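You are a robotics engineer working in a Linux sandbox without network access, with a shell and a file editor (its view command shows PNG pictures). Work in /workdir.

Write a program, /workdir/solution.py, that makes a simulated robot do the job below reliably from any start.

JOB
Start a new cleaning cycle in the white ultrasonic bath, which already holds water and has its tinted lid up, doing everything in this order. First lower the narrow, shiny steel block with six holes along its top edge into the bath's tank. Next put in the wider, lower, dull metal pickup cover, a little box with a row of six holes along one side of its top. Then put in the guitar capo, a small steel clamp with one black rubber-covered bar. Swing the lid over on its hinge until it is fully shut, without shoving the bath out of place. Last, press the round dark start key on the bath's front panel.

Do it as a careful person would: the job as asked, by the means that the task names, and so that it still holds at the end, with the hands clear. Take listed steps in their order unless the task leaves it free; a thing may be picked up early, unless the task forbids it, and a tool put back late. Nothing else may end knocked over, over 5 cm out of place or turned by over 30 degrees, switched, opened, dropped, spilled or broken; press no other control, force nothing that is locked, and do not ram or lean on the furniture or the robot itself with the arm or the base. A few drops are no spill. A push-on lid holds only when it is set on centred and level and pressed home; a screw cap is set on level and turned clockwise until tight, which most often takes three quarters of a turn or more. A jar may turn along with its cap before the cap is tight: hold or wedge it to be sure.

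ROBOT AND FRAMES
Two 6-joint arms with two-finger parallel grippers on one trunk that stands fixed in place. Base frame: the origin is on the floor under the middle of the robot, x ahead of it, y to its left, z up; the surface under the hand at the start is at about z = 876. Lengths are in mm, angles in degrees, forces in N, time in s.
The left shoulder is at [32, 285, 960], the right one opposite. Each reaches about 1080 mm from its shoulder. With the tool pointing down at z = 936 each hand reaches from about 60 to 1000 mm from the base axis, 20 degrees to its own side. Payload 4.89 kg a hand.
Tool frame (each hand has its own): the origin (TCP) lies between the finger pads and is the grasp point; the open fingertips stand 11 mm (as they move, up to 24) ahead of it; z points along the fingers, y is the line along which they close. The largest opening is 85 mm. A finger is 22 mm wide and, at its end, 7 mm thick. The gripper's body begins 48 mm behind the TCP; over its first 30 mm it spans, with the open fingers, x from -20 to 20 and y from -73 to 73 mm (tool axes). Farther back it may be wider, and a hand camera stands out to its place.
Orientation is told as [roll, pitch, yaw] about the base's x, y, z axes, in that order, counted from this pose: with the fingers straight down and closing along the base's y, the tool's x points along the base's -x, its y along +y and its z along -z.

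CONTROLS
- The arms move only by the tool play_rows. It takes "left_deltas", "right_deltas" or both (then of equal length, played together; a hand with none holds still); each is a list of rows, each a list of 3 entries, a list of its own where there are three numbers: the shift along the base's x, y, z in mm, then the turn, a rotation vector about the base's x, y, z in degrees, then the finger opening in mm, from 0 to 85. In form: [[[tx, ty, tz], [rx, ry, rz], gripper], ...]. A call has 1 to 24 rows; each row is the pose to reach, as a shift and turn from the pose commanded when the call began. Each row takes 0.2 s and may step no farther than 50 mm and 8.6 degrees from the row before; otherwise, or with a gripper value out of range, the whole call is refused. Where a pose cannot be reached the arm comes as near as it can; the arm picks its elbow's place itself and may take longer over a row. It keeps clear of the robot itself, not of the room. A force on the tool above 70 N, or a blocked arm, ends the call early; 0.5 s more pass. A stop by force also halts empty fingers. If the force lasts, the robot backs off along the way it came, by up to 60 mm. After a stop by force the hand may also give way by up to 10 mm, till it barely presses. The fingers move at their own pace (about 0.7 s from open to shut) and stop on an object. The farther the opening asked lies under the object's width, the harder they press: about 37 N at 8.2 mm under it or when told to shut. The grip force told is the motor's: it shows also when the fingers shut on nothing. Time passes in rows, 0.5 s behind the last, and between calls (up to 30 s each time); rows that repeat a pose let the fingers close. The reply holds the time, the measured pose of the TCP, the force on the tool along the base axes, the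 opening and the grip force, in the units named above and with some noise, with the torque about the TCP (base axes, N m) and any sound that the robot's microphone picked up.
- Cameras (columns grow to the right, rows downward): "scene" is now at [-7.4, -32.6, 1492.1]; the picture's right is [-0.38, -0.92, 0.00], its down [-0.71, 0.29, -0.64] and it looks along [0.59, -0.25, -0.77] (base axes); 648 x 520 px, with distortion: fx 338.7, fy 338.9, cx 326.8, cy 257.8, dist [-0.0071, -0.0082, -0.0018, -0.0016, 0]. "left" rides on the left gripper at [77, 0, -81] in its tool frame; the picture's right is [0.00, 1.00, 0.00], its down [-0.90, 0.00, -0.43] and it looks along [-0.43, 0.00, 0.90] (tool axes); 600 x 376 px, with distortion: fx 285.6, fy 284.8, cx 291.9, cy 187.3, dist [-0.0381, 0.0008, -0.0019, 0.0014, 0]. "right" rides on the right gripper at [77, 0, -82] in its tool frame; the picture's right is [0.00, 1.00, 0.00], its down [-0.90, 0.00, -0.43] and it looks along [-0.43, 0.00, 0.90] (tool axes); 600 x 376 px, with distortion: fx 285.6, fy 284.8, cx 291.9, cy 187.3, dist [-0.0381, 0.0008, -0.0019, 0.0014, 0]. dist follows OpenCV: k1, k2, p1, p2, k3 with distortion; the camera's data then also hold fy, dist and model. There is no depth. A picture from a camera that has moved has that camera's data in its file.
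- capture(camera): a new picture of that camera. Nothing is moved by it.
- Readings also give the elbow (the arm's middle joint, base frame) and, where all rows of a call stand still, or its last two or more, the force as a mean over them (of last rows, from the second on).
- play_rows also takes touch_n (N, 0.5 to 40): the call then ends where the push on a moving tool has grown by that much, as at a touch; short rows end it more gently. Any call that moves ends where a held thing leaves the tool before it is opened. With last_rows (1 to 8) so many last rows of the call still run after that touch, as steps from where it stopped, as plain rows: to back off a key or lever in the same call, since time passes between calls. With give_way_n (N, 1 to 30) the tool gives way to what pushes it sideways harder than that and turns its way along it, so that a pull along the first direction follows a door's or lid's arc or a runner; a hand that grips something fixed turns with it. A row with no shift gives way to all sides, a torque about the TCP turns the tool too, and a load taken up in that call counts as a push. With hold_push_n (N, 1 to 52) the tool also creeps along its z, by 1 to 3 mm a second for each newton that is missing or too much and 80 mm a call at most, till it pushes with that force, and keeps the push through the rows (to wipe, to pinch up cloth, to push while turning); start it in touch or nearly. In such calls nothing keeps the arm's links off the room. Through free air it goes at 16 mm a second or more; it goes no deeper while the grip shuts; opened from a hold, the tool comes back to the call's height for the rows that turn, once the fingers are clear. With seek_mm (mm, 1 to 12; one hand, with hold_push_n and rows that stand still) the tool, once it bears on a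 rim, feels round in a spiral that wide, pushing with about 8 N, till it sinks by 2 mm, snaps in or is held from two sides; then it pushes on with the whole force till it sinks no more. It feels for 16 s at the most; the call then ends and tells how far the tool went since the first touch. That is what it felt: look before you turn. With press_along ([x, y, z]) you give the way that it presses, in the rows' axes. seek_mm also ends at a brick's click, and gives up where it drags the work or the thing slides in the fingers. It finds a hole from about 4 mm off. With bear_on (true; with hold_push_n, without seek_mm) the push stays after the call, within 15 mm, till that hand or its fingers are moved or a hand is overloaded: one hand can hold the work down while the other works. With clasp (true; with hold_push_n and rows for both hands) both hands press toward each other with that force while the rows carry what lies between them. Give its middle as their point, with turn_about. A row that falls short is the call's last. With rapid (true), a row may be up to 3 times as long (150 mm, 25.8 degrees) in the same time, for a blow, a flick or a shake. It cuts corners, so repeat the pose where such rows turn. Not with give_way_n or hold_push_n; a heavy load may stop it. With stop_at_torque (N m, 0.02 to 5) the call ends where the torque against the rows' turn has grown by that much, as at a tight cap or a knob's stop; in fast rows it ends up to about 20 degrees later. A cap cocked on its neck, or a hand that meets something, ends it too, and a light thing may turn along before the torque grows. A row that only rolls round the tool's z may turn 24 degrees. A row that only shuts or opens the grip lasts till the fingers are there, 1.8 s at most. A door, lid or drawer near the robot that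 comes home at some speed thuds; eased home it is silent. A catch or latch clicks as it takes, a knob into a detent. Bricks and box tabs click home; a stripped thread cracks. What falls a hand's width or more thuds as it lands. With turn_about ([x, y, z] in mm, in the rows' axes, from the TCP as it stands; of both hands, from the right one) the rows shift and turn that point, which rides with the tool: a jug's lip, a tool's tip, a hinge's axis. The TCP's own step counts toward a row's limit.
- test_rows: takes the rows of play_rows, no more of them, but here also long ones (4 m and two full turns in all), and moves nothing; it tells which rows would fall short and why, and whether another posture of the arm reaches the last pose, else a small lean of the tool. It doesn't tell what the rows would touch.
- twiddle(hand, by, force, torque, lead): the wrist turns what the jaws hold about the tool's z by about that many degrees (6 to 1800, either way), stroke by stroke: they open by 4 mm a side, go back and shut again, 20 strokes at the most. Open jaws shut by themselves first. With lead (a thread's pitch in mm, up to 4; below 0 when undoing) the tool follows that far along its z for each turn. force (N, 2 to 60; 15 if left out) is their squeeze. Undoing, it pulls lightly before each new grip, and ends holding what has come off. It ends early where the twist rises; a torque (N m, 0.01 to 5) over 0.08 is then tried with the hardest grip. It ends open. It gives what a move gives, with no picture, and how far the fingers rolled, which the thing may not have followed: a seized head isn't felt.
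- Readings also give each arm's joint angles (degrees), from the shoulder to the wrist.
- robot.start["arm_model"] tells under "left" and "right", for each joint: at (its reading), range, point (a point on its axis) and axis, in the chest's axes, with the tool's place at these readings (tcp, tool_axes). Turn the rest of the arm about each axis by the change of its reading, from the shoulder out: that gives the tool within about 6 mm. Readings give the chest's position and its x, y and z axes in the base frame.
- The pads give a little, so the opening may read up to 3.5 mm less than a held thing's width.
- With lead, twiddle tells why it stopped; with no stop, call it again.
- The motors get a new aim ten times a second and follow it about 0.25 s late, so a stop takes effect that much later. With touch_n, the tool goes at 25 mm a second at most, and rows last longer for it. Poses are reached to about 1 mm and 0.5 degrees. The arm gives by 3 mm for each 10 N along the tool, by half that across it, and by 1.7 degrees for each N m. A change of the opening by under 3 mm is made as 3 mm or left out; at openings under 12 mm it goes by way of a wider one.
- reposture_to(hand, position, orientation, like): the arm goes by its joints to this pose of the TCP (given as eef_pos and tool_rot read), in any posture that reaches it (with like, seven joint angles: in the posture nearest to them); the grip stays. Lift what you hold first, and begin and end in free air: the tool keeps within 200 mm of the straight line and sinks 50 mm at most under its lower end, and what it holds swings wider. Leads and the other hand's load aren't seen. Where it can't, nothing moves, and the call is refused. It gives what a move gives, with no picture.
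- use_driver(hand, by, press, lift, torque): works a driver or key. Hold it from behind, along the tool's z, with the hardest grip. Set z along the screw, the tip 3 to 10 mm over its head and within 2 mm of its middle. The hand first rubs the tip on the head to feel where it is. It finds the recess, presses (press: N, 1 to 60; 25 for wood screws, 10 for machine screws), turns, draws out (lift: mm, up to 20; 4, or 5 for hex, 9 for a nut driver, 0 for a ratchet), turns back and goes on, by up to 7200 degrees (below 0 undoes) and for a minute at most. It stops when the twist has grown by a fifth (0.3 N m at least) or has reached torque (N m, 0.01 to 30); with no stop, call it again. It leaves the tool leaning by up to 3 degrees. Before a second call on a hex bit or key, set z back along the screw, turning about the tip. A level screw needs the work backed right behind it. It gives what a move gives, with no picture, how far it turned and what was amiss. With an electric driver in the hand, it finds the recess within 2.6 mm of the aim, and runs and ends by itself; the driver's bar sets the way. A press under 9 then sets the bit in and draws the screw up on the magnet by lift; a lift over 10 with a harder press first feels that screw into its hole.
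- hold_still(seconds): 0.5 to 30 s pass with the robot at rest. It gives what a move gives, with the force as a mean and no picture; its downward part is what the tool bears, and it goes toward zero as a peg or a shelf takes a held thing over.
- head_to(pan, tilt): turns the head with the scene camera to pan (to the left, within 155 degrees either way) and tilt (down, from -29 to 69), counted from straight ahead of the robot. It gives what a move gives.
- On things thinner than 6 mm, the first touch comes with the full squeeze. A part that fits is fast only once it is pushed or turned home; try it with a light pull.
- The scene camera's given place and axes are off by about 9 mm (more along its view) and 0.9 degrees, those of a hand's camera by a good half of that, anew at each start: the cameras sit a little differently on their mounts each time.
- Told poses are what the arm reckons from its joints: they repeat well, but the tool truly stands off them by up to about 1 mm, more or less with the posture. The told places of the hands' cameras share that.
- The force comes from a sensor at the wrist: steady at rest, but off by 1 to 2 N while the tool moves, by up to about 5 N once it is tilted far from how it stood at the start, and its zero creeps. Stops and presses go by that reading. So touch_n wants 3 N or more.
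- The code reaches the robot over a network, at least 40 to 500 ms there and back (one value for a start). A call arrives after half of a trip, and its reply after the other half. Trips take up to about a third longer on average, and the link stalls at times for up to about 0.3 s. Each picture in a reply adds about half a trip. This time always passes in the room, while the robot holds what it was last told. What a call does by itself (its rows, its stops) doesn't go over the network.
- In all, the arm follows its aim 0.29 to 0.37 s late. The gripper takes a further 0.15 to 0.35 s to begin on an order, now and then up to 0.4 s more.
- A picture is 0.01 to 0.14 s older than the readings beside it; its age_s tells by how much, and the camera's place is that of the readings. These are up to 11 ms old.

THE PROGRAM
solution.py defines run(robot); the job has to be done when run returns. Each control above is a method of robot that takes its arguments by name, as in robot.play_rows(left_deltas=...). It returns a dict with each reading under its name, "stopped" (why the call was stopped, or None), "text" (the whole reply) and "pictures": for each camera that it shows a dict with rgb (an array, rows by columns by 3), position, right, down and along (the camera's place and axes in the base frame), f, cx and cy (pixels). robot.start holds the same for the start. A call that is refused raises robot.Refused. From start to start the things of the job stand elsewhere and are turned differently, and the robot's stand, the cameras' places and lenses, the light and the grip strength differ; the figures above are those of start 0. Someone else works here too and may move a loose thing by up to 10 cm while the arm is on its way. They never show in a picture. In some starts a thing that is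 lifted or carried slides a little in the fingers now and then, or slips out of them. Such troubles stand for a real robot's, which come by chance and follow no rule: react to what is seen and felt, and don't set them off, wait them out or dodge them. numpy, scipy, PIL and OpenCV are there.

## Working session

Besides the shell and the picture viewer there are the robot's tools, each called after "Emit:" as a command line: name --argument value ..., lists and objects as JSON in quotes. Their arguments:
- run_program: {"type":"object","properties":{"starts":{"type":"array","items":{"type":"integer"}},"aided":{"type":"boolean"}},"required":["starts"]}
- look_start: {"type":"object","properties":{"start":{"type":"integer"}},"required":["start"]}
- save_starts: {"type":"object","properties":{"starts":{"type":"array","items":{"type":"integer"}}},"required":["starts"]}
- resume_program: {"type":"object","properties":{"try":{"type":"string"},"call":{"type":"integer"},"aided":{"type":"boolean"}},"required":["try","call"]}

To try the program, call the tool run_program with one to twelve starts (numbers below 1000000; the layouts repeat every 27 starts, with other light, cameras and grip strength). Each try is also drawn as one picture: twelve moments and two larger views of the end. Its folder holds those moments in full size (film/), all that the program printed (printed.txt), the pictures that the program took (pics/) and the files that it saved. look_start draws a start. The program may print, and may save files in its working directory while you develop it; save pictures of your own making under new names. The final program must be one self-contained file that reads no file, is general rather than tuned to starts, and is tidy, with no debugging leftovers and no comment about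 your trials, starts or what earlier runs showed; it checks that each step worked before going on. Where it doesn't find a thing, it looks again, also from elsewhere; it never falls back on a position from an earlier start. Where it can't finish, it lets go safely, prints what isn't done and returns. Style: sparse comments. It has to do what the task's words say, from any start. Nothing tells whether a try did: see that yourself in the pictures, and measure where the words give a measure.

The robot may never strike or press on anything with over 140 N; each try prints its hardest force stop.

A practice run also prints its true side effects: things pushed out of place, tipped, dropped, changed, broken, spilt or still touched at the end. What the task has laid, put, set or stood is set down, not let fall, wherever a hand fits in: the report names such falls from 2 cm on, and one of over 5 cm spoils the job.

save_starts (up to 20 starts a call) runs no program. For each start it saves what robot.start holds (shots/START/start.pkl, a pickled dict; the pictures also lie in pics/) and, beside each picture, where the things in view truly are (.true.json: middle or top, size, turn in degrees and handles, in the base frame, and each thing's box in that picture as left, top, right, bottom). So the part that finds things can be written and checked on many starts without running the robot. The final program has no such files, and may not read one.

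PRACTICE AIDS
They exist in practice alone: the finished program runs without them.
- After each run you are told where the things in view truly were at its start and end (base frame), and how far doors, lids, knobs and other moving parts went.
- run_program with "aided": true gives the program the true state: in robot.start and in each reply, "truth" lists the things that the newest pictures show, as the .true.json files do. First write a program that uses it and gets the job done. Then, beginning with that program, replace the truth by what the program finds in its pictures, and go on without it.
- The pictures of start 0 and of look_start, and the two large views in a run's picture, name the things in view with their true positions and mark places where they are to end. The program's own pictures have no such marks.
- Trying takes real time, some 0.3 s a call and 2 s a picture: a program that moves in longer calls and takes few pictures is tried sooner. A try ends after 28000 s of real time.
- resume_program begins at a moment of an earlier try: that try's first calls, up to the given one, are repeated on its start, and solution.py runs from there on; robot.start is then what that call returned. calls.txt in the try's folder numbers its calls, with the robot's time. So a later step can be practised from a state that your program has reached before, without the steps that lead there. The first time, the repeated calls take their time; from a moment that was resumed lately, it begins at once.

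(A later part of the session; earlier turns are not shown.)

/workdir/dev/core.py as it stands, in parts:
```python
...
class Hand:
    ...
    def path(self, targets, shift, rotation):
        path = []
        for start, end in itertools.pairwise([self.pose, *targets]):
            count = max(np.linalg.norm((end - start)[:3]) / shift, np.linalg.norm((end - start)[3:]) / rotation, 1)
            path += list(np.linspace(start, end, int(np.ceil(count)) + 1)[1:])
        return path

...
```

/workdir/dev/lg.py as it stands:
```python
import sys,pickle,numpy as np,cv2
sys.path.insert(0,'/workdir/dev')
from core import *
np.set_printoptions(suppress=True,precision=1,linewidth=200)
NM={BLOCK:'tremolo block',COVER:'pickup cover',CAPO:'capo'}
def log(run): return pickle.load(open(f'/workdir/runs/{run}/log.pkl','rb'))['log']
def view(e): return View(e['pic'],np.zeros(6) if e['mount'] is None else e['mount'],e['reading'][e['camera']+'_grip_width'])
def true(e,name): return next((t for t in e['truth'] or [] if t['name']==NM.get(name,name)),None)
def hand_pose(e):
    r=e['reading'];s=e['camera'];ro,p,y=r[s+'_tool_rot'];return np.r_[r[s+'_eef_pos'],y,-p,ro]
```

Emit:
run_program --starts '[112,113,114,115,116,117,118,119,120,121,122,123]' --aided true

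```text
start 112: the program ran to its end; ended at 401 s after 202 calls; force stops 0; side effects: none; picture: runs/009_start112/film.png
truly, at the start (base frame, mm): tremolo block middle [361.0, -147.0, 894.0], turned 11.0 degrees; ultrasonic bath middle [910.0, 140.0, 929.0], turned -90.0 degrees; pickup cover middle [449.0, 237.0, 885.0], turned 58.0 degrees; capo middle [617.0, -660.0, 885.0], turned 91.0 degrees; bath lid middle [962.0, 140.0, 1052.0], turned to 75.0 degrees (shut 0.0, open 100.0); start key middle [842.0, 90.0, 902.0], slid to -0.0 (shut 0.0, open 2.0); fourth tuning key middle [527.0, 120.0, 886.0], turned to -0.0 degrees (shut 0.0, open 360.0); fifth tuning key middle [527.0, 84.0, 886.0], turned to -0.0 degrees (shut 0.0, open 360.0); oiling tin middle [540.0, 250.0, 882.0], turned -90.0 degrees; sixth tuning key middle [527.0, 48.0, 886.0], turned to -0.0 degrees (shut 0.0, open 360.0); press lever middle [734.0, 418.0, 1142.0], turned to -0.0 degrees (shut 0.0, open 110.0); third tuning key middle [633.0, 120.0, 886.0], turned to 0.0 degrees (shut 0.0, open 360.0); second tuning key middle [633.0, 84.0, 886.0], turned to 0.0 degrees (shut 0.0, open 360.0); first tuning key middle [633.0, 48.0, 886.0], turned to 0.0 degrees (shut 0.0, open 360.0); press ram middle [670.0, 450.0, 1012.0], slid to 0.0 (shut 0.0, open 24.0); fret middle [680.0, 300.0, 900.0], slid to 0.0 (shut 0.0, open 2.0)
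truly, at the end (base frame, mm): ultrasonic bath middle [910.0, 140.0, 929.0], turned -90.0 degrees; bath lid middle [908.0, 140.0, 986.0], turned to -0.0 degrees (shut 0.0, open 100.0); start key middle [842.0, 90.0, 902.0], slid to -0.0 (shut 0.0, open 2.0); felt rubbing block middle [520.0, -560.0, 891.0], turned -10.0 degrees; press ram middle [670.0, 450.0, 1012.0], slid to 0.0 (shut 0.0, open 24.0); press lever middle [734.0, 418.0, 1142.0], turned to -0.0 degrees (shut 0.0, open 110.0)
truly, parts that move: bath lid turns from 0 (shut) to 100 (open) degrees: 75 at the start, -0 to 75 on the way, -0 at the end; start key slides from 0 (shut) to 2 (open) mm: -0 at the start, -0 to 1.5 on the way, -0 at the end; fourth tuning key turns from 0 (shut) to 360 (open) degrees: -0 at the start, -0 to -0 on the way, -0 at the end; fifth tuning key turns from 0 (shut) to 360 (open) degrees: -0 at the start, -0 to -0 on the way, -0 at the end; sixth tuning key turns from 0 (shut) to 360 (open) degrees: -0 at the start, -0 to -0 on the way, -0 at the end; press lever turns from 0 (shut) to 110 (open) degrees: -0 at the start, -0 to -0 on the way, -0 at the end; third tuning key turns from 0 (shut) to 360 (open) degrees: 0 at the start, 0 to 0 on the way, 0 at the end; second tuning key turns from 0 (shut) to 360 (open) degrees: 0 at the start, 0 to 0 on the way, 0 at the end
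Done.

start 113: the program ran to its end; ended at 483 s after 287 calls; force stops 0; side effects: none; picture: runs/009_start113/film.png
truly, at the start (base frame, mm): tremolo block middle [359.0, 9.0, 894.0], turned -122.0 degrees; ultrasonic bath middle [910.0, 90.0, 929.0], turned -90.0 degrees; pickup cover middle [263.0, -49.0, 885.0], turned -108.0 degrees; capo middle [480.0, -726.0, 885.0], turned -120.0 degrees; bath lid middle [962.0, 90.0, 1052.0], turned to 75.0 degrees (shut 0.0, open 100.0); start key middle [842.0, 40.0, 902.0], slid to -0.0 (shut 0.0, open 2.0); guitar neck middle [580.0, -207.0, 891.0], turned 90.0 degrees; sixth tuning key middle [527.0, -2.0, 886.0], turned to -0.0 degrees (shut 0.0, open 360.0); fourth tuning key middle [527.0, 70.0, 886.0], turned to -0.0 degrees (shut 0.0, open 360.0); fifth tuning key middle [527.0, 34.0, 886.0], turned to -0.0 degrees (shut 0.0, open 360.0); oiling tin middle [540.0, 200.0, 882.0], turned -90.0 degrees; jack soldering jig middle [700.0, -170.0, 891.0], turned -80.0 degrees; first tuning key middle [633.0, -2.0, 886.0], turned to 0.0 degrees (shut 0.0, open 360.0); control plate middle [660.0, -50.0, 877.0], turned -86.0 degrees
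truly, at the end (base frame, mm): tremolo block middle [912.0, 137.0, 943.0], turned -180.0 degrees; ultrasonic bath middle [910.0, 90.0, 929.0], turned -90.0 degrees; bath lid middle [908.0, 90.0, 986.0], turned to -0.0 degrees (shut 0.0, open 100.0); start key middle [842.0, 40.0, 902.0], slid to -0.0 (shut 0.0, open 2.0); felt rubbing block middle [520.0, -610.0, 891.0], turned -10.0 degrees; press ram middle [670.0, 400.0, 1012.0], slid to 0.0 (shut 0.0, open 24.0); press lever middle [734.0, 368.0, 1142.0], turned to -0.0 degrees (shut 0.0, open 110.0)
truly, parts that move: bath lid turns from 0 (shut) to 100 (open) degrees: 75 at the start, -0 to 75 on the way, -0 at the end; start key slides from 0 (shut) to 2 (open) mm: -0 at the start, -0 to 1.1 on the way, -0 at the end; sixth tuning key turns from 0 (shut) to 360 (open) degrees: -0 at the start, -0 to -0 on the way, -0 at the end; fourth tuning key turns from 0 (shut) to 360 (open) degrees: -0 at the start, -0 to -0 on the way, -0 at the end; fifth tuning key turns from 0 (shut) to 360 (open) degrees: -0 at the start, -0 to -0 on the way, -0 at the end; first tuning key turns from 0 (shut) to 360 (open) degrees: 0 at the start, 0 to 0 on the way, 0 at the end; capo jaw turns from 10 (shut) to -8 (open) degrees: -0 at the start, -0.1 to -0 on the way, -0 at the end; third tuning key turns from 0 (shut) to 360 (open) degrees: 0 at the start, 0 to 0 on the way, 0 at the end
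Trouble: the tank is not where it was.
Trouble: the tank is not where it was.
Trouble: the pickup cover slipped out.
Trouble: the tank is not where it was.
Done.

start 114: the program ran to its end; ended at 445 s after 236 calls; force stops 0; side effects: none; picture: runs/009_start114/film.png
truly, at the start (base frame, mm): tremolo block middle [439.0, -76.0, 894.0], turned -125.0 degrees; ultrasonic bath middle [960.0, 90.0, 929.0], turned -90.0 degrees; pickup cover middle [428.0, 289.0, 885.0], turned 21.0 degrees; capo middle [674.0, -843.0, 885.0], turned -90.0 degrees; bath lid middle [1012.0, 90.0, 1052.0], turned to 75.0 degrees (shut 0.0, open 100.0); start key middle [892.0, 40.0, 902.0], slid to -0.0 (shut 0.0, open 2.0)
truly, at the end (base frame, mm): tremolo block middle [961.0, 142.0, 943.0], turned 179.0 degrees; ultrasonic bath middle [960.0, 89.0, 929.0], turned -90.0 degrees; bath lid middle [958.0, 89.0, 986.0], turned to -0.0 degrees (shut 0.0, open 100.0); start key middle [892.0, 39.0, 902.0], slid to -0.0 (shut 0.0, open 2.0); felt rubbing block middle [570.0, -610.0, 891.0], turned -10.0 degrees
truly, parts that move: bath lid turns from 0 (shut) to 100 (open) degrees: 75 at the start, -0 to 75 on the way, -0 at the end; start key slides from 0 (shut) to 2 (open) mm: -0 at the start, -0 to 1.5 on the way, -0 at the end; fourth tuning key turns from 0 (shut) to 360 (open) degrees: -0 at the start, -0 to -0 on the way, -0 at the end; fifth tuning key turns from 0 (shut) to 360 (open) degrees: -0 at the start, -0 to -0 on the way, -0 at the end; sixth tuning key turns from 0 (shut) to 360 (open) degrees: -0 at the start, -0 to -0 on the way, -0 at the end; third tuning key turns from 0 (shut) to 360 (open) degrees: 0 at the start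, 0 to 0 on the way, 0 at the end; second tuning key turns from 0 (shut) to 360 (open) degrees: 0 at the start, 0 to 0 on the way, 0 at the end; first tuning key turns from 0 (shut) to 360 (open) degrees: 0 at the start, 0 to 0 on the way, 0 at the end
Trouble: the grip on the pickup cover missed.
Done.

start 115: the program ran to its end; ended at 195 s after 125 calls; force stops 0; side effects: pressed on bench with the arm or base; picture: runs/009_start115/film.png
truly, at the start (base frame, mm): tremolo block middle [361.0, 82.0, 894.0], turned 86.0 degrees; ultrasonic bath middle [954.0, 353.0, 929.0], turned -84.0 degrees; pickup cover middle [278.0, 336.0, 885.0], turned -125.0 degrees; capo middle [419.0, -472.0, 885.0], turned -172.0 degrees; bath lid middle [1006.0, 358.0, 1052.0], turned to 74.8 degrees (shut 0.0, open 100.0); start key middle [892.0, 296.0, 902.0], slid to -0.0 (shut 0.0, open 2.0); fifth tuning key middle [527.0, 334.0, 886.0], turned to -0.0 degrees (shut 0.0, open 360.0); sixth tuning key middle [527.0, 298.0, 886.0], turned to -0.0 degrees (shut 0.0, open 360.0); fourth tuning key middle [527.0, 370.0, 886.0], turned to -0.0 degrees (shut 0.0, open 360.0); guitar neck middle [580.0, 93.0, 891.0], turned 90.0 degrees; second tuning key middle [633.0, 334.0, 886.0], turned to 0.0 degrees (shut 0.0, open 360.0); first tuning key middle [633.0, 298.0, 886.0], turned to 0.0 degrees (shut 0.0, open 360.0); third tuning key middle [633.0, 370.0, 886.0], turned to 0.0 degrees (shut 0.0, open 360.0); oiling tin middle [540.0, 500.0, 882.0], turned -90.0 degrees; control plate middle [660.0, 250.0, 877.0], turned -86.0 degrees
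truly, at the end (base frame, mm): tremolo block middle [949.0, 401.0, 943.0], turned 6.0 degrees; ultrasonic bath middle [954.0, 353.0, 929.0], turned -84.0 degrees; capo middle [419.0, -472.0, 885.0], turned -172.0 degrees; bath lid middle [1005.0, 358.0, 1052.0], turned to 74.5 degrees (shut 0.0, open 100.0); capo jaw middle [425.0, -472.0, 885.0], turned to -0.0 degrees (shut 10.0, open -8.0); press lever middle [734.0, 668.0, 1142.0], turned to -0.0 degrees (shut 0.0, open 110.0); oiling tin middle [540.0, 500.0, 882.0], turned -90.0 degrees; guitar body middle [373.0, -764.0, 907.0], turned -90.0 degrees; press ram middle [670.0, 700.0, 1012.0], slid to 0.0 (shut 0.0, open 24.0); black wire middle [457.0, -817.0, 929.0]; brown wire middle [452.0, -835.0, 933.0]; earbud middle [600.0, -605.0, 886.0], turned -90.0 degrees; truss rod wrench middle [613.0, -496.0, 885.0], turned 177.0 degrees; fourth tuning key middle [527.0, 370.0, 886.0], turned to -0.0 degrees (shut 0.0, open 360.0); vape pen middle [661.0, -520.0, 931.0], turned -85.0 degrees; guitar pick middle [604.0, -627.0, 880.0], turned -90.0 degrees
truly, parts that move: bath lid turns from 0 (shut) to 100 (open) degrees: 74.8 at the start, 74.5 to 74.8 on the way, 74.5 at the end; start key slides from 0 (shut) to 2 (open) mm: -0 at the start, -0 to -0 on the way, -0 at the end; fifth tuning key turns from 0 (shut) to 360 (open) degrees: -0 at the start, -0 to -0 on the way, -0 at the end; sixth tuning key turns from 0 (shut) to 360 (open) degrees: -0 at the start, -0 to -0 on the way, -0 at the end; fourth tuning key turns from 0 (shut) to 360 (open) degrees: -0 at the start, -0 to -0 on the way, -0 at the end; second tuning key turns from 0 (shut) to 360 (open) degrees: 0 at the start, 0 to 0 on the way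, 0 at the end; first tuning key turns from 0 (shut) to 360 (open) degrees: 0 at the start, 0 to 0 on the way, 0 at the end; third tuning key turns from 0 (shut) to 360 (open) degrees: 0 at the start, 0 to 0 on the way, 0 at the end
Trouble: the right hand was held up: stopped in row 12 (right hand): the arm was blocked (upper arm on something outside); the commanded pose is now the measured one.
Trouble: the right hand was held up: stopped in row 3 (right hand): the arm was blocked (upper arm on something outside); the commanded pose is now the measured one.
Trouble: the right hand was held up: stopped in row 3 (right hand): the arm was blocked (upper arm on something outside); the commanded pose is now the measured one.
Trouble: the right hand was held up: stopped in row 3 (right hand): the arm was blocked (upper arm on something outside); the commanded pose is now the measured one.
Trouble: the right hand was held up: stopped in row 3 (right hand): the arm was blocked (upper arm on something outside); the commanded pose is now the measured one.
Trouble: the right hand was held up: stopped in row 3 (right hand): the arm was blocked (upper arm on something outside); the commanded pose is now the measured one.
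Trouble: the right hand was held up: stopped in row 3 (right hand): the arm was blocked (upper arm on something outside); the commanded pose is now the measured one.
Trouble: the right hand was held up: stopped in row 3 (right hand): the arm was blocked (upper arm on something outside); the commanded pose is now the measured one.
Not done: putting in the capo, shutting the lid, pressing the start key.

start 116: the program ran to its end; ended at 399 s after 245 calls; force stops 0; side effects: none; picture: runs/009_start116/film.png
truly, at the start (base frame, mm): tremolo block middle [447.0, 230.0, 894.0], turned 5.0 degrees; ultrasonic bath middle [969.0, 373.0, 929.0], turned -85.0 degrees; pickup cover middle [451.0, 161.0, 885.0], turned 1.0 degrees; capo middle [453.0, -485.0, 885.0], turned 21.0 degrees; bath lid middle [1021.0, 377.0, 1052.0], turned to 74.8 degrees (shut 0.0, open 100.0); start key middle [905.0, 318.0, 902.0], slid to -0.0 (shut 0.0, open 2.0); fifth tuning key middle [527.0, 334.0, 886.0], turned to -0.0 degrees (shut 0.0, open 360.0); fourth tuning key middle [527.0, 370.0, 886.0], turned to -0.0 degrees (shut 0.0, open 360.0); sixth tuning key middle [527.0, 298.0, 886.0], turned to -0.0 degrees (shut 0.0, open 360.0); second tuning key middle [633.0, 334.0, 886.0], turned to 0.0 degrees (shut 0.0, open 360.0); third tuning key middle [633.0, 370.0, 886.0], turned to 0.0 degrees (shut 0.0, open 360.0); first tuning key middle [633.0, 298.0, 886.0], turned to 0.0 degrees (shut 0.0, open 360.0); oiling tin middle [540.0, 500.0, 882.0], turned -90.0 degrees; guitar neck middle [580.0, 93.0, 891.0], turned 90.0 degrees; control plate middle [660.0, 250.0, 877.0], turned -86.0 degrees
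truly, at the end (base frame, mm): tremolo block middle [966.0, 421.0, 943.0], turned 5.0 degrees; ultrasonic bath middle [969.0, 373.0, 929.0], turned -85.0 degrees; pickup cover middle [452.0, 162.0, 885.0], turned 0.0 degrees; capo middle [453.0, -485.0, 885.0], turned 21.0 degrees; bath lid middle [1021.0, 377.0, 1052.0], turned to 74.8 degrees (shut 0.0, open 100.0); start key middle [905.0, 318.0, 902.0], slid to -0.0 (shut 0.0, open 2.0); capo jaw middle [447.0, -486.0, 885.0], turned to -0.0 degrees (shut 10.0, open -8.0); oiling tin middle [540.0, 500.0, 882.0], turned -90.0 degrees; guitar body middle [373.0, -764.0, 907.0], turned -90.0 degrees; black wire middle [457.0, -817.0, 929.0]; brown wire middle [452.0, -835.0, 933.0]; earbud middle [600.0, -605.0, 886.0], turned -90.0 degrees; fourth tuning key middle [527.0, 370.0, 886.0], turned to -0.0 degrees (shut 0.0, open 360.0); truss rod wrench middle [613.0, -496.0, 885.0], turned 177.0 degrees; vape pen middle [661.0, -520.0, 931.0], turned -85.0 degrees; guitar pick middle [604.0, -627.0, 880.0], turned -90.0 degrees
truly, parts that move: bath lid turns from 0 (shut) to 100 (open) degrees: 74.8 at the start, 74.8 to 74.8 on the way, 74.8 at the end; start key slides from 0 (shut) to 2 (open) mm: -0 at the start, -0 to -0 on the way, -0 at the end; fifth tuning key turns from 0 (shut) to 360 (open) degrees: -0 at the start, -0 to -0 on the way, -0 at the end; fourth tuning key turns from 0 (shut) to 360 (open) degrees: -0 at the start, -0 to -0 on the way, -0 at the end; sixth tuning key turns from 0 (shut) to 360 (open) degrees: -0 at the start, -0 to -0 on the way, -0 at the end; second tuning key turns from 0 (shut) to 360 (open) degrees: 0 at the start, 0 to 0 on the way, 0 at the end; third tuning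 key turns from 0 (shut) to 360 (open) degrees: 0 at the start, 0 to 0 on the way, 0 at the end; first tuning key turns from 0 (shut) to 360 (open) degrees: 0 at the start, 0 to 0 on the way, 0 at the end
Trouble: the tank is not where it was.
Trouble: the tank is not where it was.
Trouble: the tank is not where it was.
Trouble: the tank is not where it was.
Trouble: the tank is not where it was.
Trouble: the tank is not where it was.
Trouble: the tank is not where it was.
Not done: putting in the cover, putting in the capo, shutting the lid, pressing the start key.

start 117: the program ran to its end; ended at 416 s after 259 calls; force stops 0; side effects: none; picture: runs/009_start117/film.png
truly, at the start (base frame, mm): tremolo block middle [335.0, 191.0, 894.0], turned -166.0 degrees; ultrasonic bath middle [910.0, 140.0, 929.0], turned -90.0 degrees; pickup cover middle [447.0, -60.0, 885.0], turned -92.0 degrees; capo middle [462.0, -706.0, 885.0], turned 59.0 degrees; bath lid middle [962.0, 140.0, 1052.0], turned to 75.0 degrees (shut 0.0, open 100.0); start key middle [842.0, 90.0, 902.0], slid to -0.0 (shut 0.0, open 2.0); guitar neck middle [580.0, -157.0, 891.0], turned 90.0 degrees; sixth tuning key middle [527.0, 48.0, 886.0], turned to -0.0 degrees (shut 0.0, open 360.0)
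truly, at the end (base frame, mm): tremolo block middle [911.0, 189.0, 943.0], turned 178.0 degrees; ultrasonic bath middle [910.0, 140.0, 929.0], turned -90.0 degrees; bath lid middle [908.0, 140.0, 986.0], turned to -0.0 degrees (shut 0.0, open 100.0); start key middle [842.0, 90.0, 902.0], slid to -0.0 (shut 0.0, open 2.0); felt rubbing block middle [520.0, -560.0, 891.0], turned -10.0 degrees; press ram middle [670.0, 450.0, 1012.0], slid to 0.0 (shut 0.0, open 24.0); press lever middle [734.0, 418.0, 1142.0], turned to -0.0 degrees (shut 0.0, open 110.0)
truly, parts that move: bath lid turns from 0 (shut) to 100 (open) degrees: 75 at the start, -0 to 75 on the way, -0 at the end; start key slides from 0 (shut) to 2 (open) mm: -0 at the start, -0 to 1.5 on the way, -0 at the end; sixth tuning key turns from 0 (shut) to 360 (open) degrees: -0 at the start, -0 to -0 on the way, -0 at the end; capo jaw turns from 10 (shut) to -8 (open) degrees: -0 at the start, -0 to 0.1 on the way, 0 at the end; fifth tuning key turns from 0 (shut) to 360 (open) degrees: -0 at the start, -0 to -0 on the way, -0 at the end; fourth tuning key turns from 0 (shut) to 360 (open) degrees: -0 at the start, -0 to -0 on the way, -0 at the end; second tuning key turns from 0 (shut) to 360 (open) degrees: 0 at the start, 0 to 0 on the way, 0 at the end; third tuning key turns from 0 (shut) to 360 (open) degrees: 0 at the start, 0 to 0 on the way, 0 at the end
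Trouble: the tank is not where it was.
Trouble: the tank is not where it was.
Done.

start 118: the program ran to its end; ended at 499 s after 247 calls; force stops 0; side effects: none; picture: runs/009_start118/film.png
truly, at the start (base frame, mm): tremolo block middle [355.0, 12.0, 894.0], turned -123.0 degrees; ultrasonic bath middle [910.0, 90.0, 929.0], turned -90.0 degrees; pickup cover middle [419.0, 223.0, 885.0], turned -66.0 degrees; capo middle [624.0, -843.0, 885.0], turned -90.0 degrees; bath lid middle [962.0, 90.0, 1052.0], turned to 75.0 degrees (shut 0.0, open 100.0); start key middle [842.0, 40.0, 902.0], slid to -0.0 (shut 0.0, open 2.0); guitar neck middle [580.0, -207.0, 891.0], turned 90.0 degrees; fourth tuning key middle [527.0, 70.0, 886.0], turned to -0.0 degrees (shut 0.0, open 360.0); fifth tuning key middle [527.0, 34.0, 886.0], turned to -0.0 degrees (shut 0.0, open 360.0); oiling tin middle [540.0, 200.0, 882.0], turned -90.0 degrees; sixth tuning key middle [527.0, -2.0, 886.0], turned to -0.0 degrees (shut 0.0, open 360.0)
truly, at the end (base frame, mm): tremolo block middle [913.0, 135.0, 943.0], turned -180.0 degrees; ultrasonic bath middle [910.0, 90.0, 929.0], turned -90.0 degrees; pickup cover middle [407.0, 277.0, 885.0], turned 0.0 degrees; capo middle [624.0, -843.0, 885.0], turned -90.0 degrees; bath lid middle [962.0, 90.0, 1052.0], turned to 75.0 degrees (shut 0.0, open 100.0); start key middle [842.0, 40.0, 902.0], slid to -0.0 (shut 0.0, open 2.0); felt rubbing block middle [520.0, -610.0, 891.0], turned -10.0 degrees; press ram middle [670.0, 400.0, 1012.0], slid to 0.0 (shut 0.0, open 24.0); press lever middle [734.0, 368.0, 1142.0], turned to -0.0 degrees (shut 0.0, open 110.0)
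truly, parts that move: bath lid turns from 0 (shut) to 100 (open) degrees: 75 at the start, 75 to 75 on the way, 75 at the end; start key slides from 0 (shut) to 2 (open) mm: -0 at the start, -0 to -0 on the way, -0 at the end; fourth tuning key turns from 0 (shut) to 360 (open) degrees: -0 at the start, -0 to -0 on the way, -0 at the end; fifth tuning key turns from 0 (shut) to 360 (open) degrees: -0 at the start, -0 to -0 on the way, -0 at the end; sixth tuning key turns from 0 (shut) to 360 (open) degrees: -0 at the start, -0 to -0 on the way, -0 at the end; third tuning key turns from 0 (shut) to 360 (open) degrees: 0 at the start, 0 to 0 on the way, 0 at the end; second tuning key turns from 0 (shut) to 360 (open) degrees: 0 at the start, 0 to 0 on the way, 0 at the end; first tuning key turns from 0 (shut) to 360 (open) degrees: 0 at the start, 0 to 0 on the way, 0 at the end
Trouble: the tank is not where it was.
Trouble: the tank is not where it was.
Trouble: the tank is not where it was.
Trouble: the grip on the pickup cover missed.
Trouble: the tank is not where it was.
Trouble: the tank is not where it was.
Trouble: the tank is not where it was.
Not done: putting in the cover, putting in the capo, shutting the lid, pressing the start key.

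start 119: the program ran to its end; ended at 788 s after 541 calls; force stops 0; side effects: none; picture: runs/009_start119/film.png
truly, at the start (base frame, mm): tremolo block middle [427.0, -255.0, 894.0], turned -78.0 degrees; ultrasonic bath middle [960.0, 40.0, 929.0], turned -90.0 degrees; pickup cover middle [345.0, 144.0, 885.0], turned -6.0 degrees; capo middle [517.0, -772.0, 885.0], turned 103.0 degrees; bath lid middle [1012.0, 40.0, 1052.0], turned to 75.0 degrees (shut 0.0, open 100.0); start key middle [892.0, -10.0, 902.0], slid to -0.0 (shut 0.0, open 2.0); oiling tin middle [590.0, 150.0, 882.0], turned -90.0 degrees; fourth tuning key middle [577.0, 20.0, 886.0], turned to -0.0 degrees (shut 0.0, open 360.0); fifth tuning key middle [577.0, -16.0, 886.0], turned to -0.0 degrees (shut 0.0, open 360.0); sixth tuning key middle [577.0, -52.0, 886.0], turned to -0.0 degrees (shut 0.0, open 360.0); press lever middle [784.0, 318.0, 1142.0], turned to -0.0 degrees (shut 0.0, open 110.0); press ram middle [720.0, 350.0, 1012.0], slid to 0.0 (shut 0.0, open 24.0); third tuning key middle [683.0, 20.0, 886.0], turned to 0.0 degrees (shut 0.0, open 360.0); second tuning key middle [683.0, -16.0, 886.0], turned to 0.0 degrees (shut 0.0, open 360.0); fret middle [730.0, 200.0, 900.0], slid to 0.0 (shut 0.0, open 2.0); fretting test block middle [730.0, 200.0, 888.0], turned -90.0 degrees
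truly, at the end (base frame, mm): tremolo block middle [961.0, 88.0, 943.0], turned 0.0 degrees; ultrasonic bath middle [960.0, 40.0, 929.0], turned -90.0 degrees; bath lid middle [958.0, 40.0, 986.0], turned to -0.0 degrees (shut 0.0, open 100.0); start key middle [892.0, -10.0, 902.0], slid to -0.0 (shut 0.0, open 2.0); felt rubbing block middle [570.0, -660.0, 891.0], turned -10.0 degrees
truly, parts that move: bath lid turns from 0 (shut) to 100 (open) degrees: 75 at the start, -0 to 75 on the way, -0 at the end; start key slides from 0 (shut) to 2 (open) mm: -0 at the start, -0 to 0.8 on the way, -0 at the end; fourth tuning key turns from 0 (shut) to 360 (open) degrees: -0 at the start, -0 to -0 on the way, -0 at the end; fifth tuning key turns from 0 (shut) to 360 (open) degrees: -0 at the start, -0 to -0 on the way, -0 at the end; sixth tuning key turns from 0 (shut) to 360 (open) degrees: -0 at the start, -0 to -0 on the way, -0 at the end; press lever turns from 0 (shut) to 110 (open) degrees: -0 at the start, -0 to -0 on the way, -0 at the end; press ram slides from 0 (shut) to 24 (open) mm: 0 at the start, 0 to 0 on the way, 0 at the end; third tuning key turns from 0 (shut) to 360 (open) degrees: 0 at the start, 0 to 0 on the way, 0 at the end
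Trouble: the steel block slipped out.
Trouble: the steel block slipped out.
Trouble: the capo did not go down into the tank.
Trouble: the capo did not go down into the tank.
Trouble: the capo did not go down into the tank.
Trouble: the tank is not where it was.
Trouble: the capo did not go down into the tank.
Trouble: the capo did not go down into the tank.
Done.

start 120: the program ran to its end; ended at 638 s after 351 calls; force stops 0; side effects: none; picture: runs/009_start120/film.png
truly, at the start (base frame, mm): tremolo block middle [287.0, -61.0, 894.0], turned -102.0 degrees; ultrasonic bath middle [960.0, 140.0, 929.0], turned -90.0 degrees; pickup cover middle [375.0, 272.0, 885.0], turned -37.0 degrees; capo middle [672.0, -677.0, 885.0], turned 91.0 degrees; bath lid middle [1012.0, 140.0, 1052.0], turned to 75.0 degrees (shut 0.0, open 100.0); start key middle [892.0, 90.0, 902.0], slid to -0.0 (shut 0.0, open 2.0); fourth tuning key middle [577.0, 120.0, 886.0], turned to -0.0 degrees (shut 0.0, open 360.0); fifth tuning key middle [577.0, 84.0, 886.0], turned to -0.0 degrees (shut 0.0, open 360.0); sixth tuning key middle [577.0, 48.0, 886.0], turned to -0.0 degrees (shut 0.0, open 360.0); oiling tin middle [590.0, 250.0, 882.0], turned -90.0 degrees; third tuning key middle [683.0, 120.0, 886.0], turned to 0.0 degrees (shut 0.0, open 360.0); second tuning key middle [683.0, 84.0, 886.0], turned to 0.0 degrees (shut 0.0, open 360.0); guitar neck middle [630.0, -157.0, 891.0], turned 90.0 degrees; first tuning key middle [683.0, 48.0, 886.0], turned to 0.0 degrees (shut 0.0, open 360.0); press lever middle [784.0, 418.0, 1142.0], turned to -0.0 degrees (shut 0.0, open 110.0); fret middle [730.0, 300.0, 900.0], slid to 0.0 (shut 0.0, open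 2.0)
truly, at the end (base frame, mm): tremolo block middle [960.0, 188.0, 943.0], turned 180.0 degrees; ultrasonic bath middle [960.0, 140.0, 929.0], turned -90.0 degrees; capo middle [391.0, 1.0, 881.0], turned 8.0 degrees; bath lid middle [1012.0, 140.0, 1052.0], turned to 74.7 degrees (shut 0.0, open 100.0); start key middle [892.0, 90.0, 902.0], slid to -0.0 (shut 0.0, open 2.0); felt rubbing block middle [570.0, -560.0, 891.0], turned -10.0 degrees; press ram middle [720.0, 450.0, 1012.0], slid to 0.0 (shut 0.0, open 24.0)
truly, parts that move: bath lid turns from 0 (shut) to 100 (open) degrees: 75 at the start, 74.7 to 75 on the way, 74.7 at the end; start key slides from 0 (shut) to 2 (open) mm: -0 at the start, -0 to -0 on the way, -0 at the end; fourth tuning key turns from 0 (shut) to 360 (open) degrees: -0 at the start, -0 to -0 on the way, -0 at the end; fifth tuning key turns from 0 (shut) to 360 (open) degrees: -0 at the start, -0 to -0 on the way, -0 at the end; sixth tuning key turns from 0 (shut) to 360 (open) degrees: -0 at the start, -0 to -0 on the way, -0 at the end; third tuning key turns from 0 (shut) to 360 (open) degrees: 0 at the start, 0 to 0 on the way, 0 at the end; second tuning key turns from 0 (shut) to 360 (open) degrees: 0 at the start, 0 to 0 on the way, 0 at the end; first tuning key turns from 0 (shut) to 360 (open) degrees: 0 at the start, 0 to 0 on the way, 0 at the end
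Trouble: the tank is not where it was.
Trouble: the tank is not where it was.
Trouble: the tank is not where it was.
Trouble: the tank is not where it was.
Trouble: the tank is not where it was.
Trouble: the tank is not where it was.
Trouble: the tank is not where it was.
Not done: putting in the capo, shutting the lid, pressing the start key.

start 121: the program ran to its end; ended at 778 s after 484 calls; force stops 0; side effects: capo was let fall 3 cm into its place; picture: runs/009_start121/film.png
truly, at the start (base frame, mm): tremolo block middle [430.0, -119.0, 894.0], turned -147.0 degrees; ultrasonic bath middle [960.0, 40.0, 929.0], turned -90.0 degrees; pickup cover middle [486.0, 34.0, 885.0], turned 86.0 degrees; capo middle [497.0, -809.0, 885.0], turned -169.0 degrees; bath lid middle [1012.0, 40.0, 1052.0], turned to 75.0 degrees (shut 0.0, open 100.0); start key middle [892.0, -10.0, 902.0], slid to -0.0 (shut 0.0, open 2.0); guitar neck middle [630.0, -257.0, 891.0], turned 90.0 degrees; sixth tuning key middle [577.0, -52.0, 886.0], turned to -0.0 degrees (shut 0.0, open 360.0)
truly, at the end (base frame, mm): tremolo block middle [961.0, 87.0, 943.0], turned 179.0 degrees; ultrasonic bath middle [960.0, 40.0, 929.0], turned -90.0 degrees; capo middle [944.0, 50.0, 958.0], turned -124.0 degrees; bath lid middle [1011.0, 40.0, 1052.0], turned to 74.3 degrees (shut 0.0, open 100.0); start key middle [892.0, -10.0, 902.0], slid to -0.0 (shut 0.0, open 2.0); felt rubbing block middle [570.0, -660.0, 891.0], turned -10.0 degrees
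truly, parts that move: bath lid turns from 0 (shut) to 100 (open) degrees: 75 at the start, 74.3 to 75 on the way, 74.3 at the end; start key slides from 0 (shut) to 2 (open) mm: -0 at the start, -0 to -0 on the way, -0 at the end; sixth tuning key turns from 0 (shut) to 360 (open) degrees: -0 at the start, -0 to -0 on the way, -0 at the end; fourth tuning key turns from 0 (shut) to 360 (open) degrees: -0 at the start, -0 to -0 on the way, -0 at the end; fifth tuning key turns from 0 (shut) to 360 (open) degrees: -0 at the start, -0 to -0 on the way, -0 at the end; third tuning key turns from 0 (shut) to 360 (open) degrees: 0 at the start, 0 to 0 on the way, 0 at the end; second tuning key turns from 0 (shut) to 360 (open) degrees: 0 at the start, 0 to 0 on the way, 0 at the end; first tuning key turns from 0 (shut) to 360 (open) degrees: 0 at the start, 0 to 0 on the way, 0 at the end
Trouble: the steel block slipped out.
Trouble: the capo did not go down into the tank.
Trouble: the capo did not go down into the tank.
Trouble: the capo did not go down into the tank.
Trouble: the left hand was held up: stopped in row 1 (left hand): the held thing left the tool; the commanded pose is now the measured one.
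Trouble: the capo slipped out.
Trouble: the capo is not to be seen.
Trouble: the capo is not to be seen.
Not done: putting in the capo, shutting the lid, pressing the start key.

start 122: the program ran to its end; ended at 386 s after 202 calls; force stops 0; side effects: none; picture: runs/009_start122/film.png
truly, at the start (base frame, mm): tremolo block middle [336.0, -79.0, 894.0], turned 162.0 degrees; ultrasonic bath middle [910.0, 90.0, 929.0], turned -90.0 degrees; pickup cover middle [264.0, 278.0, 885.0], turned -114.0 degrees; capo middle [624.0, -843.0, 885.0], turned -90.0 degrees; bath lid middle [962.0, 90.0, 1052.0], turned to 75.0 degrees (shut 0.0, open 100.0); start key middle [842.0, 40.0, 902.0], slid to -0.0 (shut 0.0, open 2.0)
truly, at the end (base frame, mm): tremolo block middle [910.0, 139.0, 943.0], turned 180.0 degrees; ultrasonic bath middle [910.0, 90.0, 929.0], turned -90.0 degrees; bath lid middle [908.0, 90.0, 986.0], turned to -0.0 degrees (shut 0.0, open 100.0); start key middle [842.0, 40.0, 902.0], slid to -0.0 (shut 0.0, open 2.0); felt rubbing block middle [520.0, -610.0, 891.0], turned -10.0 degrees; press ram middle [670.0, 400.0, 1012.0], slid to 0.0 (shut 0.0, open 24.0); press lever middle [734.0, 368.0, 1142.0], turned to -0.0 degrees (shut 0.0, open 110.0)
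truly, parts that move: bath lid turns from 0 (shut) to 100 (open) degrees: 75 at the start, -0 to 75 on the way, -0 at the end; start key slides from 0 (shut) to 2 (open) mm: -0 at the start, -0 to 1.1 on the way, -0 at the end; fourth tuning key turns from 0 (shut) to 360 (open) degrees: -0 at the start, -0 to -0 on the way, -0 at the end; fifth tuning key turns from 0 (shut) to 360 (open) degrees: -0 at the start, -0 to -0 on the way, -0 at the end; sixth tuning key turns from 0 (shut) to 360 (open) degrees: -0 at the start, -0 to -0 on the way, -0 at the end; third tuning key turns from 0 (shut) to 360 (open) degrees: 0 at the start, 0 to 0 on the way, 0 at the end; second tuning key turns from 0 (shut) to 360 (open) degrees: 0 at the start, 0 to 0 on the way, 0 at the end; first tuning key turns from 0 (shut) to 360 (open) degrees: 0 at the start, 0 to 0 on the way, 0 at the end
Done.

start 123: the program ran to its end; ended at 495 s after 294 calls; force stops 0; side effects: none; picture: runs/009_start123/film.png
truly, at the start (base frame, mm): tremolo block middle [301.0, -56.0, 894.0], turned 104.0 degrees; ultrasonic bath middle [947.0, 78.0, 929.0], turned -92.0 degrees; pickup cover middle [410.0, 332.0, 885.0], turned -43.0 degrees; capo middle [534.0, -720.0, 885.0], turned 172.0 degrees; bath lid middle [999.0, 76.0, 1052.0], turned to 74.8 degrees (shut 0.0, open 100.0); start key middle [877.0, 30.0, 902.0], slid to -0.0 (shut 0.0, open 2.0); press lever middle [784.0, 368.0, 1142.0], turned to -0.0 degrees (shut 0.0, open 110.0); press ram middle [720.0, 400.0, 1012.0], slid to 0.0 (shut 0.0, open 24.0); oiling tin middle [590.0, 200.0, 882.0], turned -90.0 degrees; fourth tuning key middle [577.0, 70.0, 886.0], turned to -0.0 degrees (shut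 0.0, open 360.0); fret middle [730.0, 250.0, 900.0], slid to 0.0 (shut 0.0, open 2.0); fifth tuning key middle [577.0, 34.0, 886.0], turned to -0.0 degrees (shut 0.0, open 360.0); fretting test block middle [730.0, 250.0, 888.0], turned -90.0 degrees; third tuning key middle [683.0, 70.0, 886.0], turned to 0.0 degrees (shut 0.0, open 360.0); sixth tuning key middle [577.0, -2.0, 886.0], turned to -0.0 degrees (shut 0.0, open 360.0); second tuning key middle [683.0, 34.0, 886.0], turned to 0.0 degrees (shut 0.0, open 360.0)
truly, at the end (base frame, mm): tremolo block middle [950.0, 126.0, 943.0], turned 178.0 degrees; ultrasonic bath middle [947.0, 78.0, 929.0], turned -92.0 degrees; bath lid middle [945.0, 78.0, 986.0], turned to -0.0 degrees (shut 0.0, open 100.0); start key middle [877.0, 30.0, 902.0], slid to -0.0 (shut 0.0, open 2.0); felt rubbing block middle [570.0, -610.0, 891.0], turned -10.0 degrees
truly, parts that move: bath lid turns from 0 (shut) to 100 (open) degrees: 74.8 at the start, -0 to 74.8 on the way, -0 at the end; start key slides from 0 (shut) to 2 (open) mm: -0 at the start, -0 to 1.5 on the way, -0 at the end; press lever turns from 0 (shut) to 110 (open) degrees: -0 at the start, -0 to -0 on the way, -0 at the end; press ram slides from 0 (shut) to 24 (open) mm: 0 at the start, 0 to 0 on the way, 0 at the end; fourth tuning key turns from 0 (shut) to 360 (open) degrees: -0 at the start, -0 to -0 on the way, -0 at the end; fret slides from 0 (shut) to 2 (open) mm: 0 at the start, 0 to 0 on the way, 0 at the end; fifth tuning key turns from 0 (shut) to 360 (open) degrees: -0 at the start, -0 to -0 on the way, -0 at the end; third tuning key turns from 0 (shut) to 360 (open) degrees: 0 at the start, 0 to 0 on the way, 0 at the end
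Trouble: the tank is not where it was.
Trouble: the tank is not where it was.
Trouble: the tank is not where it was.
Done.
```

```bash
cd /workdir; for s in 113 119 121; do echo == $s; grep -v "room\|   test\|inspect<\|take<\|least_lean\|free_spot" runs/009_start$s/trace.txt | grep -B7 -A5 "slipped" | cut -c1-150 | sed 's/stopped in row/row/; s/(left hand)//'; done
```

```text
== 113
#98 158.7 recover l [906.7, 76.9, 1035.9] [-0.3, -23.1, 0.5] F [-1.3, 0.6, -0.7] w 38.1 42.1 
      TRUE pickup cover [911.0, 77.0, 1005.0] -180.0 0
#99 162.0 recover l [690.2, 75.6, 1035.0] [-0.2, -23.1, 0.5] F [0.5, 0.8, -0.1] w 38.1 42.0 
      TRUE pickup cover [695.0, 76.0, 1004.0] -180.0 0
#101 166.1 set_down<recover l [258.3, -51.0, 1017.2] [0.1, -22.7, -0.1] F [-0.4, 1.0, 0.8] w 18.9 1.8 row 17 : the held thing le
      TRUE pickup cover [292.0, -41.0, 886.0] -180.0 0
!!! TROUBLE the left hand was held up: row 17 : the held thing left the tool; the commanded pose is now the measured one
!!! TROUBLE the pickup cover slipped out
#102 167.2 recover l [258.4, -50.9, 1034.8] [0.0, -22.7, -0.1] F [-0.9, 0.8, 0.6] w 0.0 33.8 
      TRUE pickup cover [292.0, -41.0, 885.0] -180.0 0
    find_part (pickup cover [290.65 -42.75 876.66] -179.66 (70 38 18) False)
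    plan (((0 0) 0 38 7 18.0 6.0) True 23)
#112 180.5 pick<fetch l [287.1, -42.7, 963.8] [-0.2, -22.9, 0.3] F [-0.8, 0.3, 0.3] w 56.4 0.1 
== 119
#45 55.5 lift<fetch l [425.1, -245.8, 941.6] [-0.2, -35.1, -77.8] F [1.1, 0.4, -2.5] w 14.0 32.6 
      TRUE tremolo block [427.0, -255.0, 909.0] -78.0 0
#46 56.7 lift<fetch l [424.7, -246.1, 991.6] [-0.2, -35.0, -77.8] F [0.4, 1.4, -3.6] w 14.0 33.2 
      TRUE tremolo block [427.0, -255.0, 959.0] -78.0 0
#47 59.0 lower<load l [542.7, -142.5, 1010.2] [0.0, -35.2, -23.9] F [0.3, -0.2, 0.6] w 0.0 26.2 row 9 : the held thing left the 
      TRUE tremolo block [523.0, -172.0, 894.0] -35.0 1
!!! TROUBLE the left hand was held up: row 9 : the held thing left the tool; the commanded pose is now the measured one
!!! TROUBLE the steel block slipped out
#48 60.3 recover l [543.0, -142.5, 1035.7] [0.2, -35.2, -24.0] F [0.3, 0.5, -0.2] w 0.0 25.7 
      TRUE tremolo block [523.0, -172.0, 894.0] -35.0 0
    find_part (steel block [ 523.21 -173.04  875.81] 144.98 (70 14 36) False)
    plan (((0 0) 0 14 25 18.0 6.0) True 35)
#64 76.6 pick<fetch l [515.7, -167.8, 981.0] [-0.2, -34.8, -34.6] F [0.7, 0.2, 0.8] w 32.0 0.1 
--
#70 84.6 lift<fetch l [515.2, -167.7, 941.7] [-0.1, -34.8, -35.1] F [0.5, 0.6, -2.9] w 14.0 33.1 
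      TRUE tremolo block [522.0, -173.0, 910.0] -35.0 0
#71 85.8 lift<fetch l [514.6, -167.2, 990.8] [-0.1, -34.7, -35.1] F [0.9, -0.2, -2.2] w 14.0 32.8 
      TRUE tremolo block [522.0, -172.0, 956.0] -35.0 0
#72 89.2 lower<load l [803.4, 86.4, 1050.9] [0.3, -35.3, -0.4] F [-0.1, 0.1, -0.2] w 0.0 25.4 row 15 : the held thing left the t
      TRUE tremolo block [778.0, 57.0, 895.0] -2.0 0
!!! TROUBLE the left hand was held up: row 15 : the held thing left the tool; the commanded pose is now the measured one
!!! TROUBLE the steel block slipped out
#73 90.7 recover l [743.8, 86.7, 1050.9] [0.3, -35.5, -0.4] F [-0.2, 0.0, 0.3] w 0.0 25.8 
      TRUE tremolo block [778.0, 57.0, 894.0] -2.0 0
    find_part (steel block [778.8   55.7  875.64] 178.36 (70 14 36) False)
    plan (((0 0) 0 14 25 18.0 6.0) True 35)
#90 104.9 pick<fetch l [769.6, 55.6, 981.3] [0.2, -35.2, -1.4] F [-0.2, 0.3, 0.8] w 32.0 0.0 
== 121
#38 51.8 pick<fetch l [422.4, -123.7, 980.1] [0.3, -33.0, 33.1] F [-1.1, -0.9, -0.1] w 32.4 0.2 
#39 54.8 pick<fetch l [422.5, -123.8, 925.6] [0.3, -33.0, 33.7] F [-1.8, -1.0, 0.1] w 32.4 0.0 
#40 56.7 pick<fetch l [422.5, -123.9, 925.9] [0.3, -33.1, 33.7] F [-1.6, -1.2, 0.4] w 14.0 27.8 
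      TRUE tremolo block [430.0, -119.0, 894.0] -147.0 1
#41 58.1 lift<fetch l [422.5, -123.7, 941.2] [0.3, -33.0, 33.7] F [-1.4, -1.0, -0.4] w 0.0 20.4 row 2 : the held thing left the 
      TRUE tremolo block [430.0, -118.0, 894.0] -145.0 0
!!! TROUBLE the left hand was held up: row 2 : the held thing left the tool; the commanded pose is now the measured one
!!! TROUBLE the steel block slipped out
#42 60.6 recover l [422.4, -123.5, 1035.2] [0.2, -33.0, 33.7] F [-1.3, -0.1, -0.5] w 0.0 20.6 
    find_part (steel block [ 429.15 -117.18  874.41] 34.31 (70 14 36) False)
    plan (((0 0) 0 14 25 18.0 6.0) False 33)
#57 78.7 pick<fetch l [422.2, -122.0, 980.0] [0.0, -33.0, 34.5] F [-2.0, -0.7, -0.6] w 32.0 0.1 
#58 pic 14 pick<fetch
--
      TRUE capo [947.0, 47.0, 959.0] -119.0 99
      TRUE bath lid [1011.0, 40.0, 1052.0] 74.3
!!! TROUBLE the left hand was held up: row 1 : the held thing left the tool; the commanded pose is now the measured one
#353 576.6 recover l [958.7, 42.6, 1035.3] [-0.2, -33.1, 0.2] F [-0.8, -0.7, -0.4] w 0.0 20.6 
      TRUE capo [944.0, 50.0, 958.0] -124.0 107
#354 580.1 recover l [740.0, 43.1, 1035.3] [-0.2, -33.2, 0.2] F [0.1, -0.8, -0.1] w 0.0 20.3 
#356 584.6 set_down<recover l [390.1, -0.0, 938.3] [-0.1, -33.0, 0.0] F [-1.3, -0.1, -0.2] w 0.0 20.2 
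!!! TROUBLE the capo slipped out
#357 587.2 recover l [390.2, 0.1, 1035.1] [-0.1, -32.9, 0.0] F [-0.7, -0.6, -0.8] w 0.0 20.3 
    find_part None
#372 599.0 search<inspect l [370.6, -40.1, 1169.7] [-0.2, 0.0, -0.1] F [-0.4, -0.5, -1.0] w 85.2 0.1 
#373 pic 65 search<inspect
    find_part None
```

```bash
cd /workdir && grep -v "room\|   test\|least_lean" runs/009_start115/trace.txt | grep -B22 -m1 "TROUBLE" | cut -c1-170; python - <<'E'
import sys; sys.path.insert(0,'dev')
from lg import *
for e in log('009_start115'):
    r=e['reading']
    if e['camera']=='right': print(e['tag'],r['right_eef_pos'],r['right_tool_rot'],r['right_joint angles'],r['right_elbow'])
E
```

```text
      TRUE pickup cover [960.0, 305.0, 934.0] -172.0 1
      TRUE bath lid [1005.0, 358.0, 1052.0] 74.6
#82 146.0 nudge<lower l [949.5, 342.9, 961.7] [0.0, -22.7, 5.5] F [-0.5, 0.0, -1.1] w 0.0 27.4 
      TRUE pickup cover [960.0, 306.0, 934.0] -172.0 0
      TRUE bath lid [1005.0, 358.0, 1052.0] 74.5
#83 147.9 lower<load l [949.6, 343.0, 1017.2] [0.0, -22.7, 5.5] F [0.4, 0.3, -0.9] w 0.0 26.7 
#84 150.3 overview<load l [835.0, 342.6, 1155.5] [-0.1, -45.1, 5.7] F [0.2, 1.5, -2.1] w 85.1 0.1 
#85 pic 20 overview<load
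#86 152.8 recover l [735.8, 332.9, 1155.9] [-0.1, -45.1, 5.7] F [0.6, 1.6, -1.4] w 85.1 0.0 
#88 156.8 park<take l [359.6, 559.3, 1244.4] [0.1, -0.2, 0.1] F [-0.1, -0.6, 0.5] w 85.1 0.1 
#90 159.3 take<search r [425.3, -429.1, 1150.0] [0.0, 0.0, -0.1] F [-0.3, -0.3, -0.3] w 85.1 0.1 
#91 pic 21 take<search
#93 162.9 take<search r [385.0, -370.8, 1100.0] [-0.2, 0.2, -70.0] F [0.0, -0.1, -0.2] w 85.1 0.1 
#94 pic 22 take<search
#96 166.7 take<search r [484.7, -469.8, 1080.2] [0.3, 29.7, 0.3] F [-0.2, 0.3, 0.2] w 85.1 0.1 
#97 pic 23 take<search
#99 170.7 take<search r [425.4, -489.6, 1120.1] [-0.1, -9.8, 69.9] F [-0.2, 0.3, -0.2] w 85.1 0.0 
#100 pic 24 take<search
#102 174.1 take<search r [384.8, -410.5, 1079.5] [0.3, -25.0, 9.7] F [0.3, -0.9, -0.2] w 85.1 0.1 
#103 pic 25 take<search
    calibrate ([-0.04 -3.93  9.82  0.3   0.97 -0.37] 881.0)
#105 180.6 search<fetch r [372.7, -696.7, 1154.2] [0.0, -4.9, 1.9] F [-0.1, -0.3, 0.2] w 85.1 0.1 stopped in row 12 (right hand): the arm was blocked (upper arm on someth
!!! TROUBLE the right hand was held up: stopped in row 12 (right hand): the arm was blocked (upper arm on something outside); the commanded pose is now the measured one
take<search [425.3, -429.1, 1150.0] [0.0, 0.0, -0.1] [-23.0, -20.8, 0.0, 105.7, 85.0, 90.0, -22.9] [-75.9, -355.0, 1357.0]
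take<search [385.0, -370.8, 1100.0] [-0.2, 0.2, -70.0] [-15.5, -26.7, 0.0, 116.3, 89.3, 89.9, 54.6] [-122.0, -362.0, 1340.1]
take<search [484.7, -469.8, 1080.2] [0.3, 29.7, 0.3] [-19.5, 7.2, 0.0, 89.3, 68.1, 99.4, -17.3] [112.0, -430.9, 1381.9]
take<search [425.4, -489.6, 1120.1] [-0.1, -9.8, 69.9] [-38.6, -20.7, 0.0, 109.8, 86.1, 80.6, -108.7] [-53.1, -321.0, 1358.0]
take<search [384.8, -410.5, 1079.5] [0.3, -25.0, 9.7] [-39.0, -46.3, 0.0, 133.9, 104.5, 71.2, -46.0] [-173.9, -221.0, 1253.1]
```

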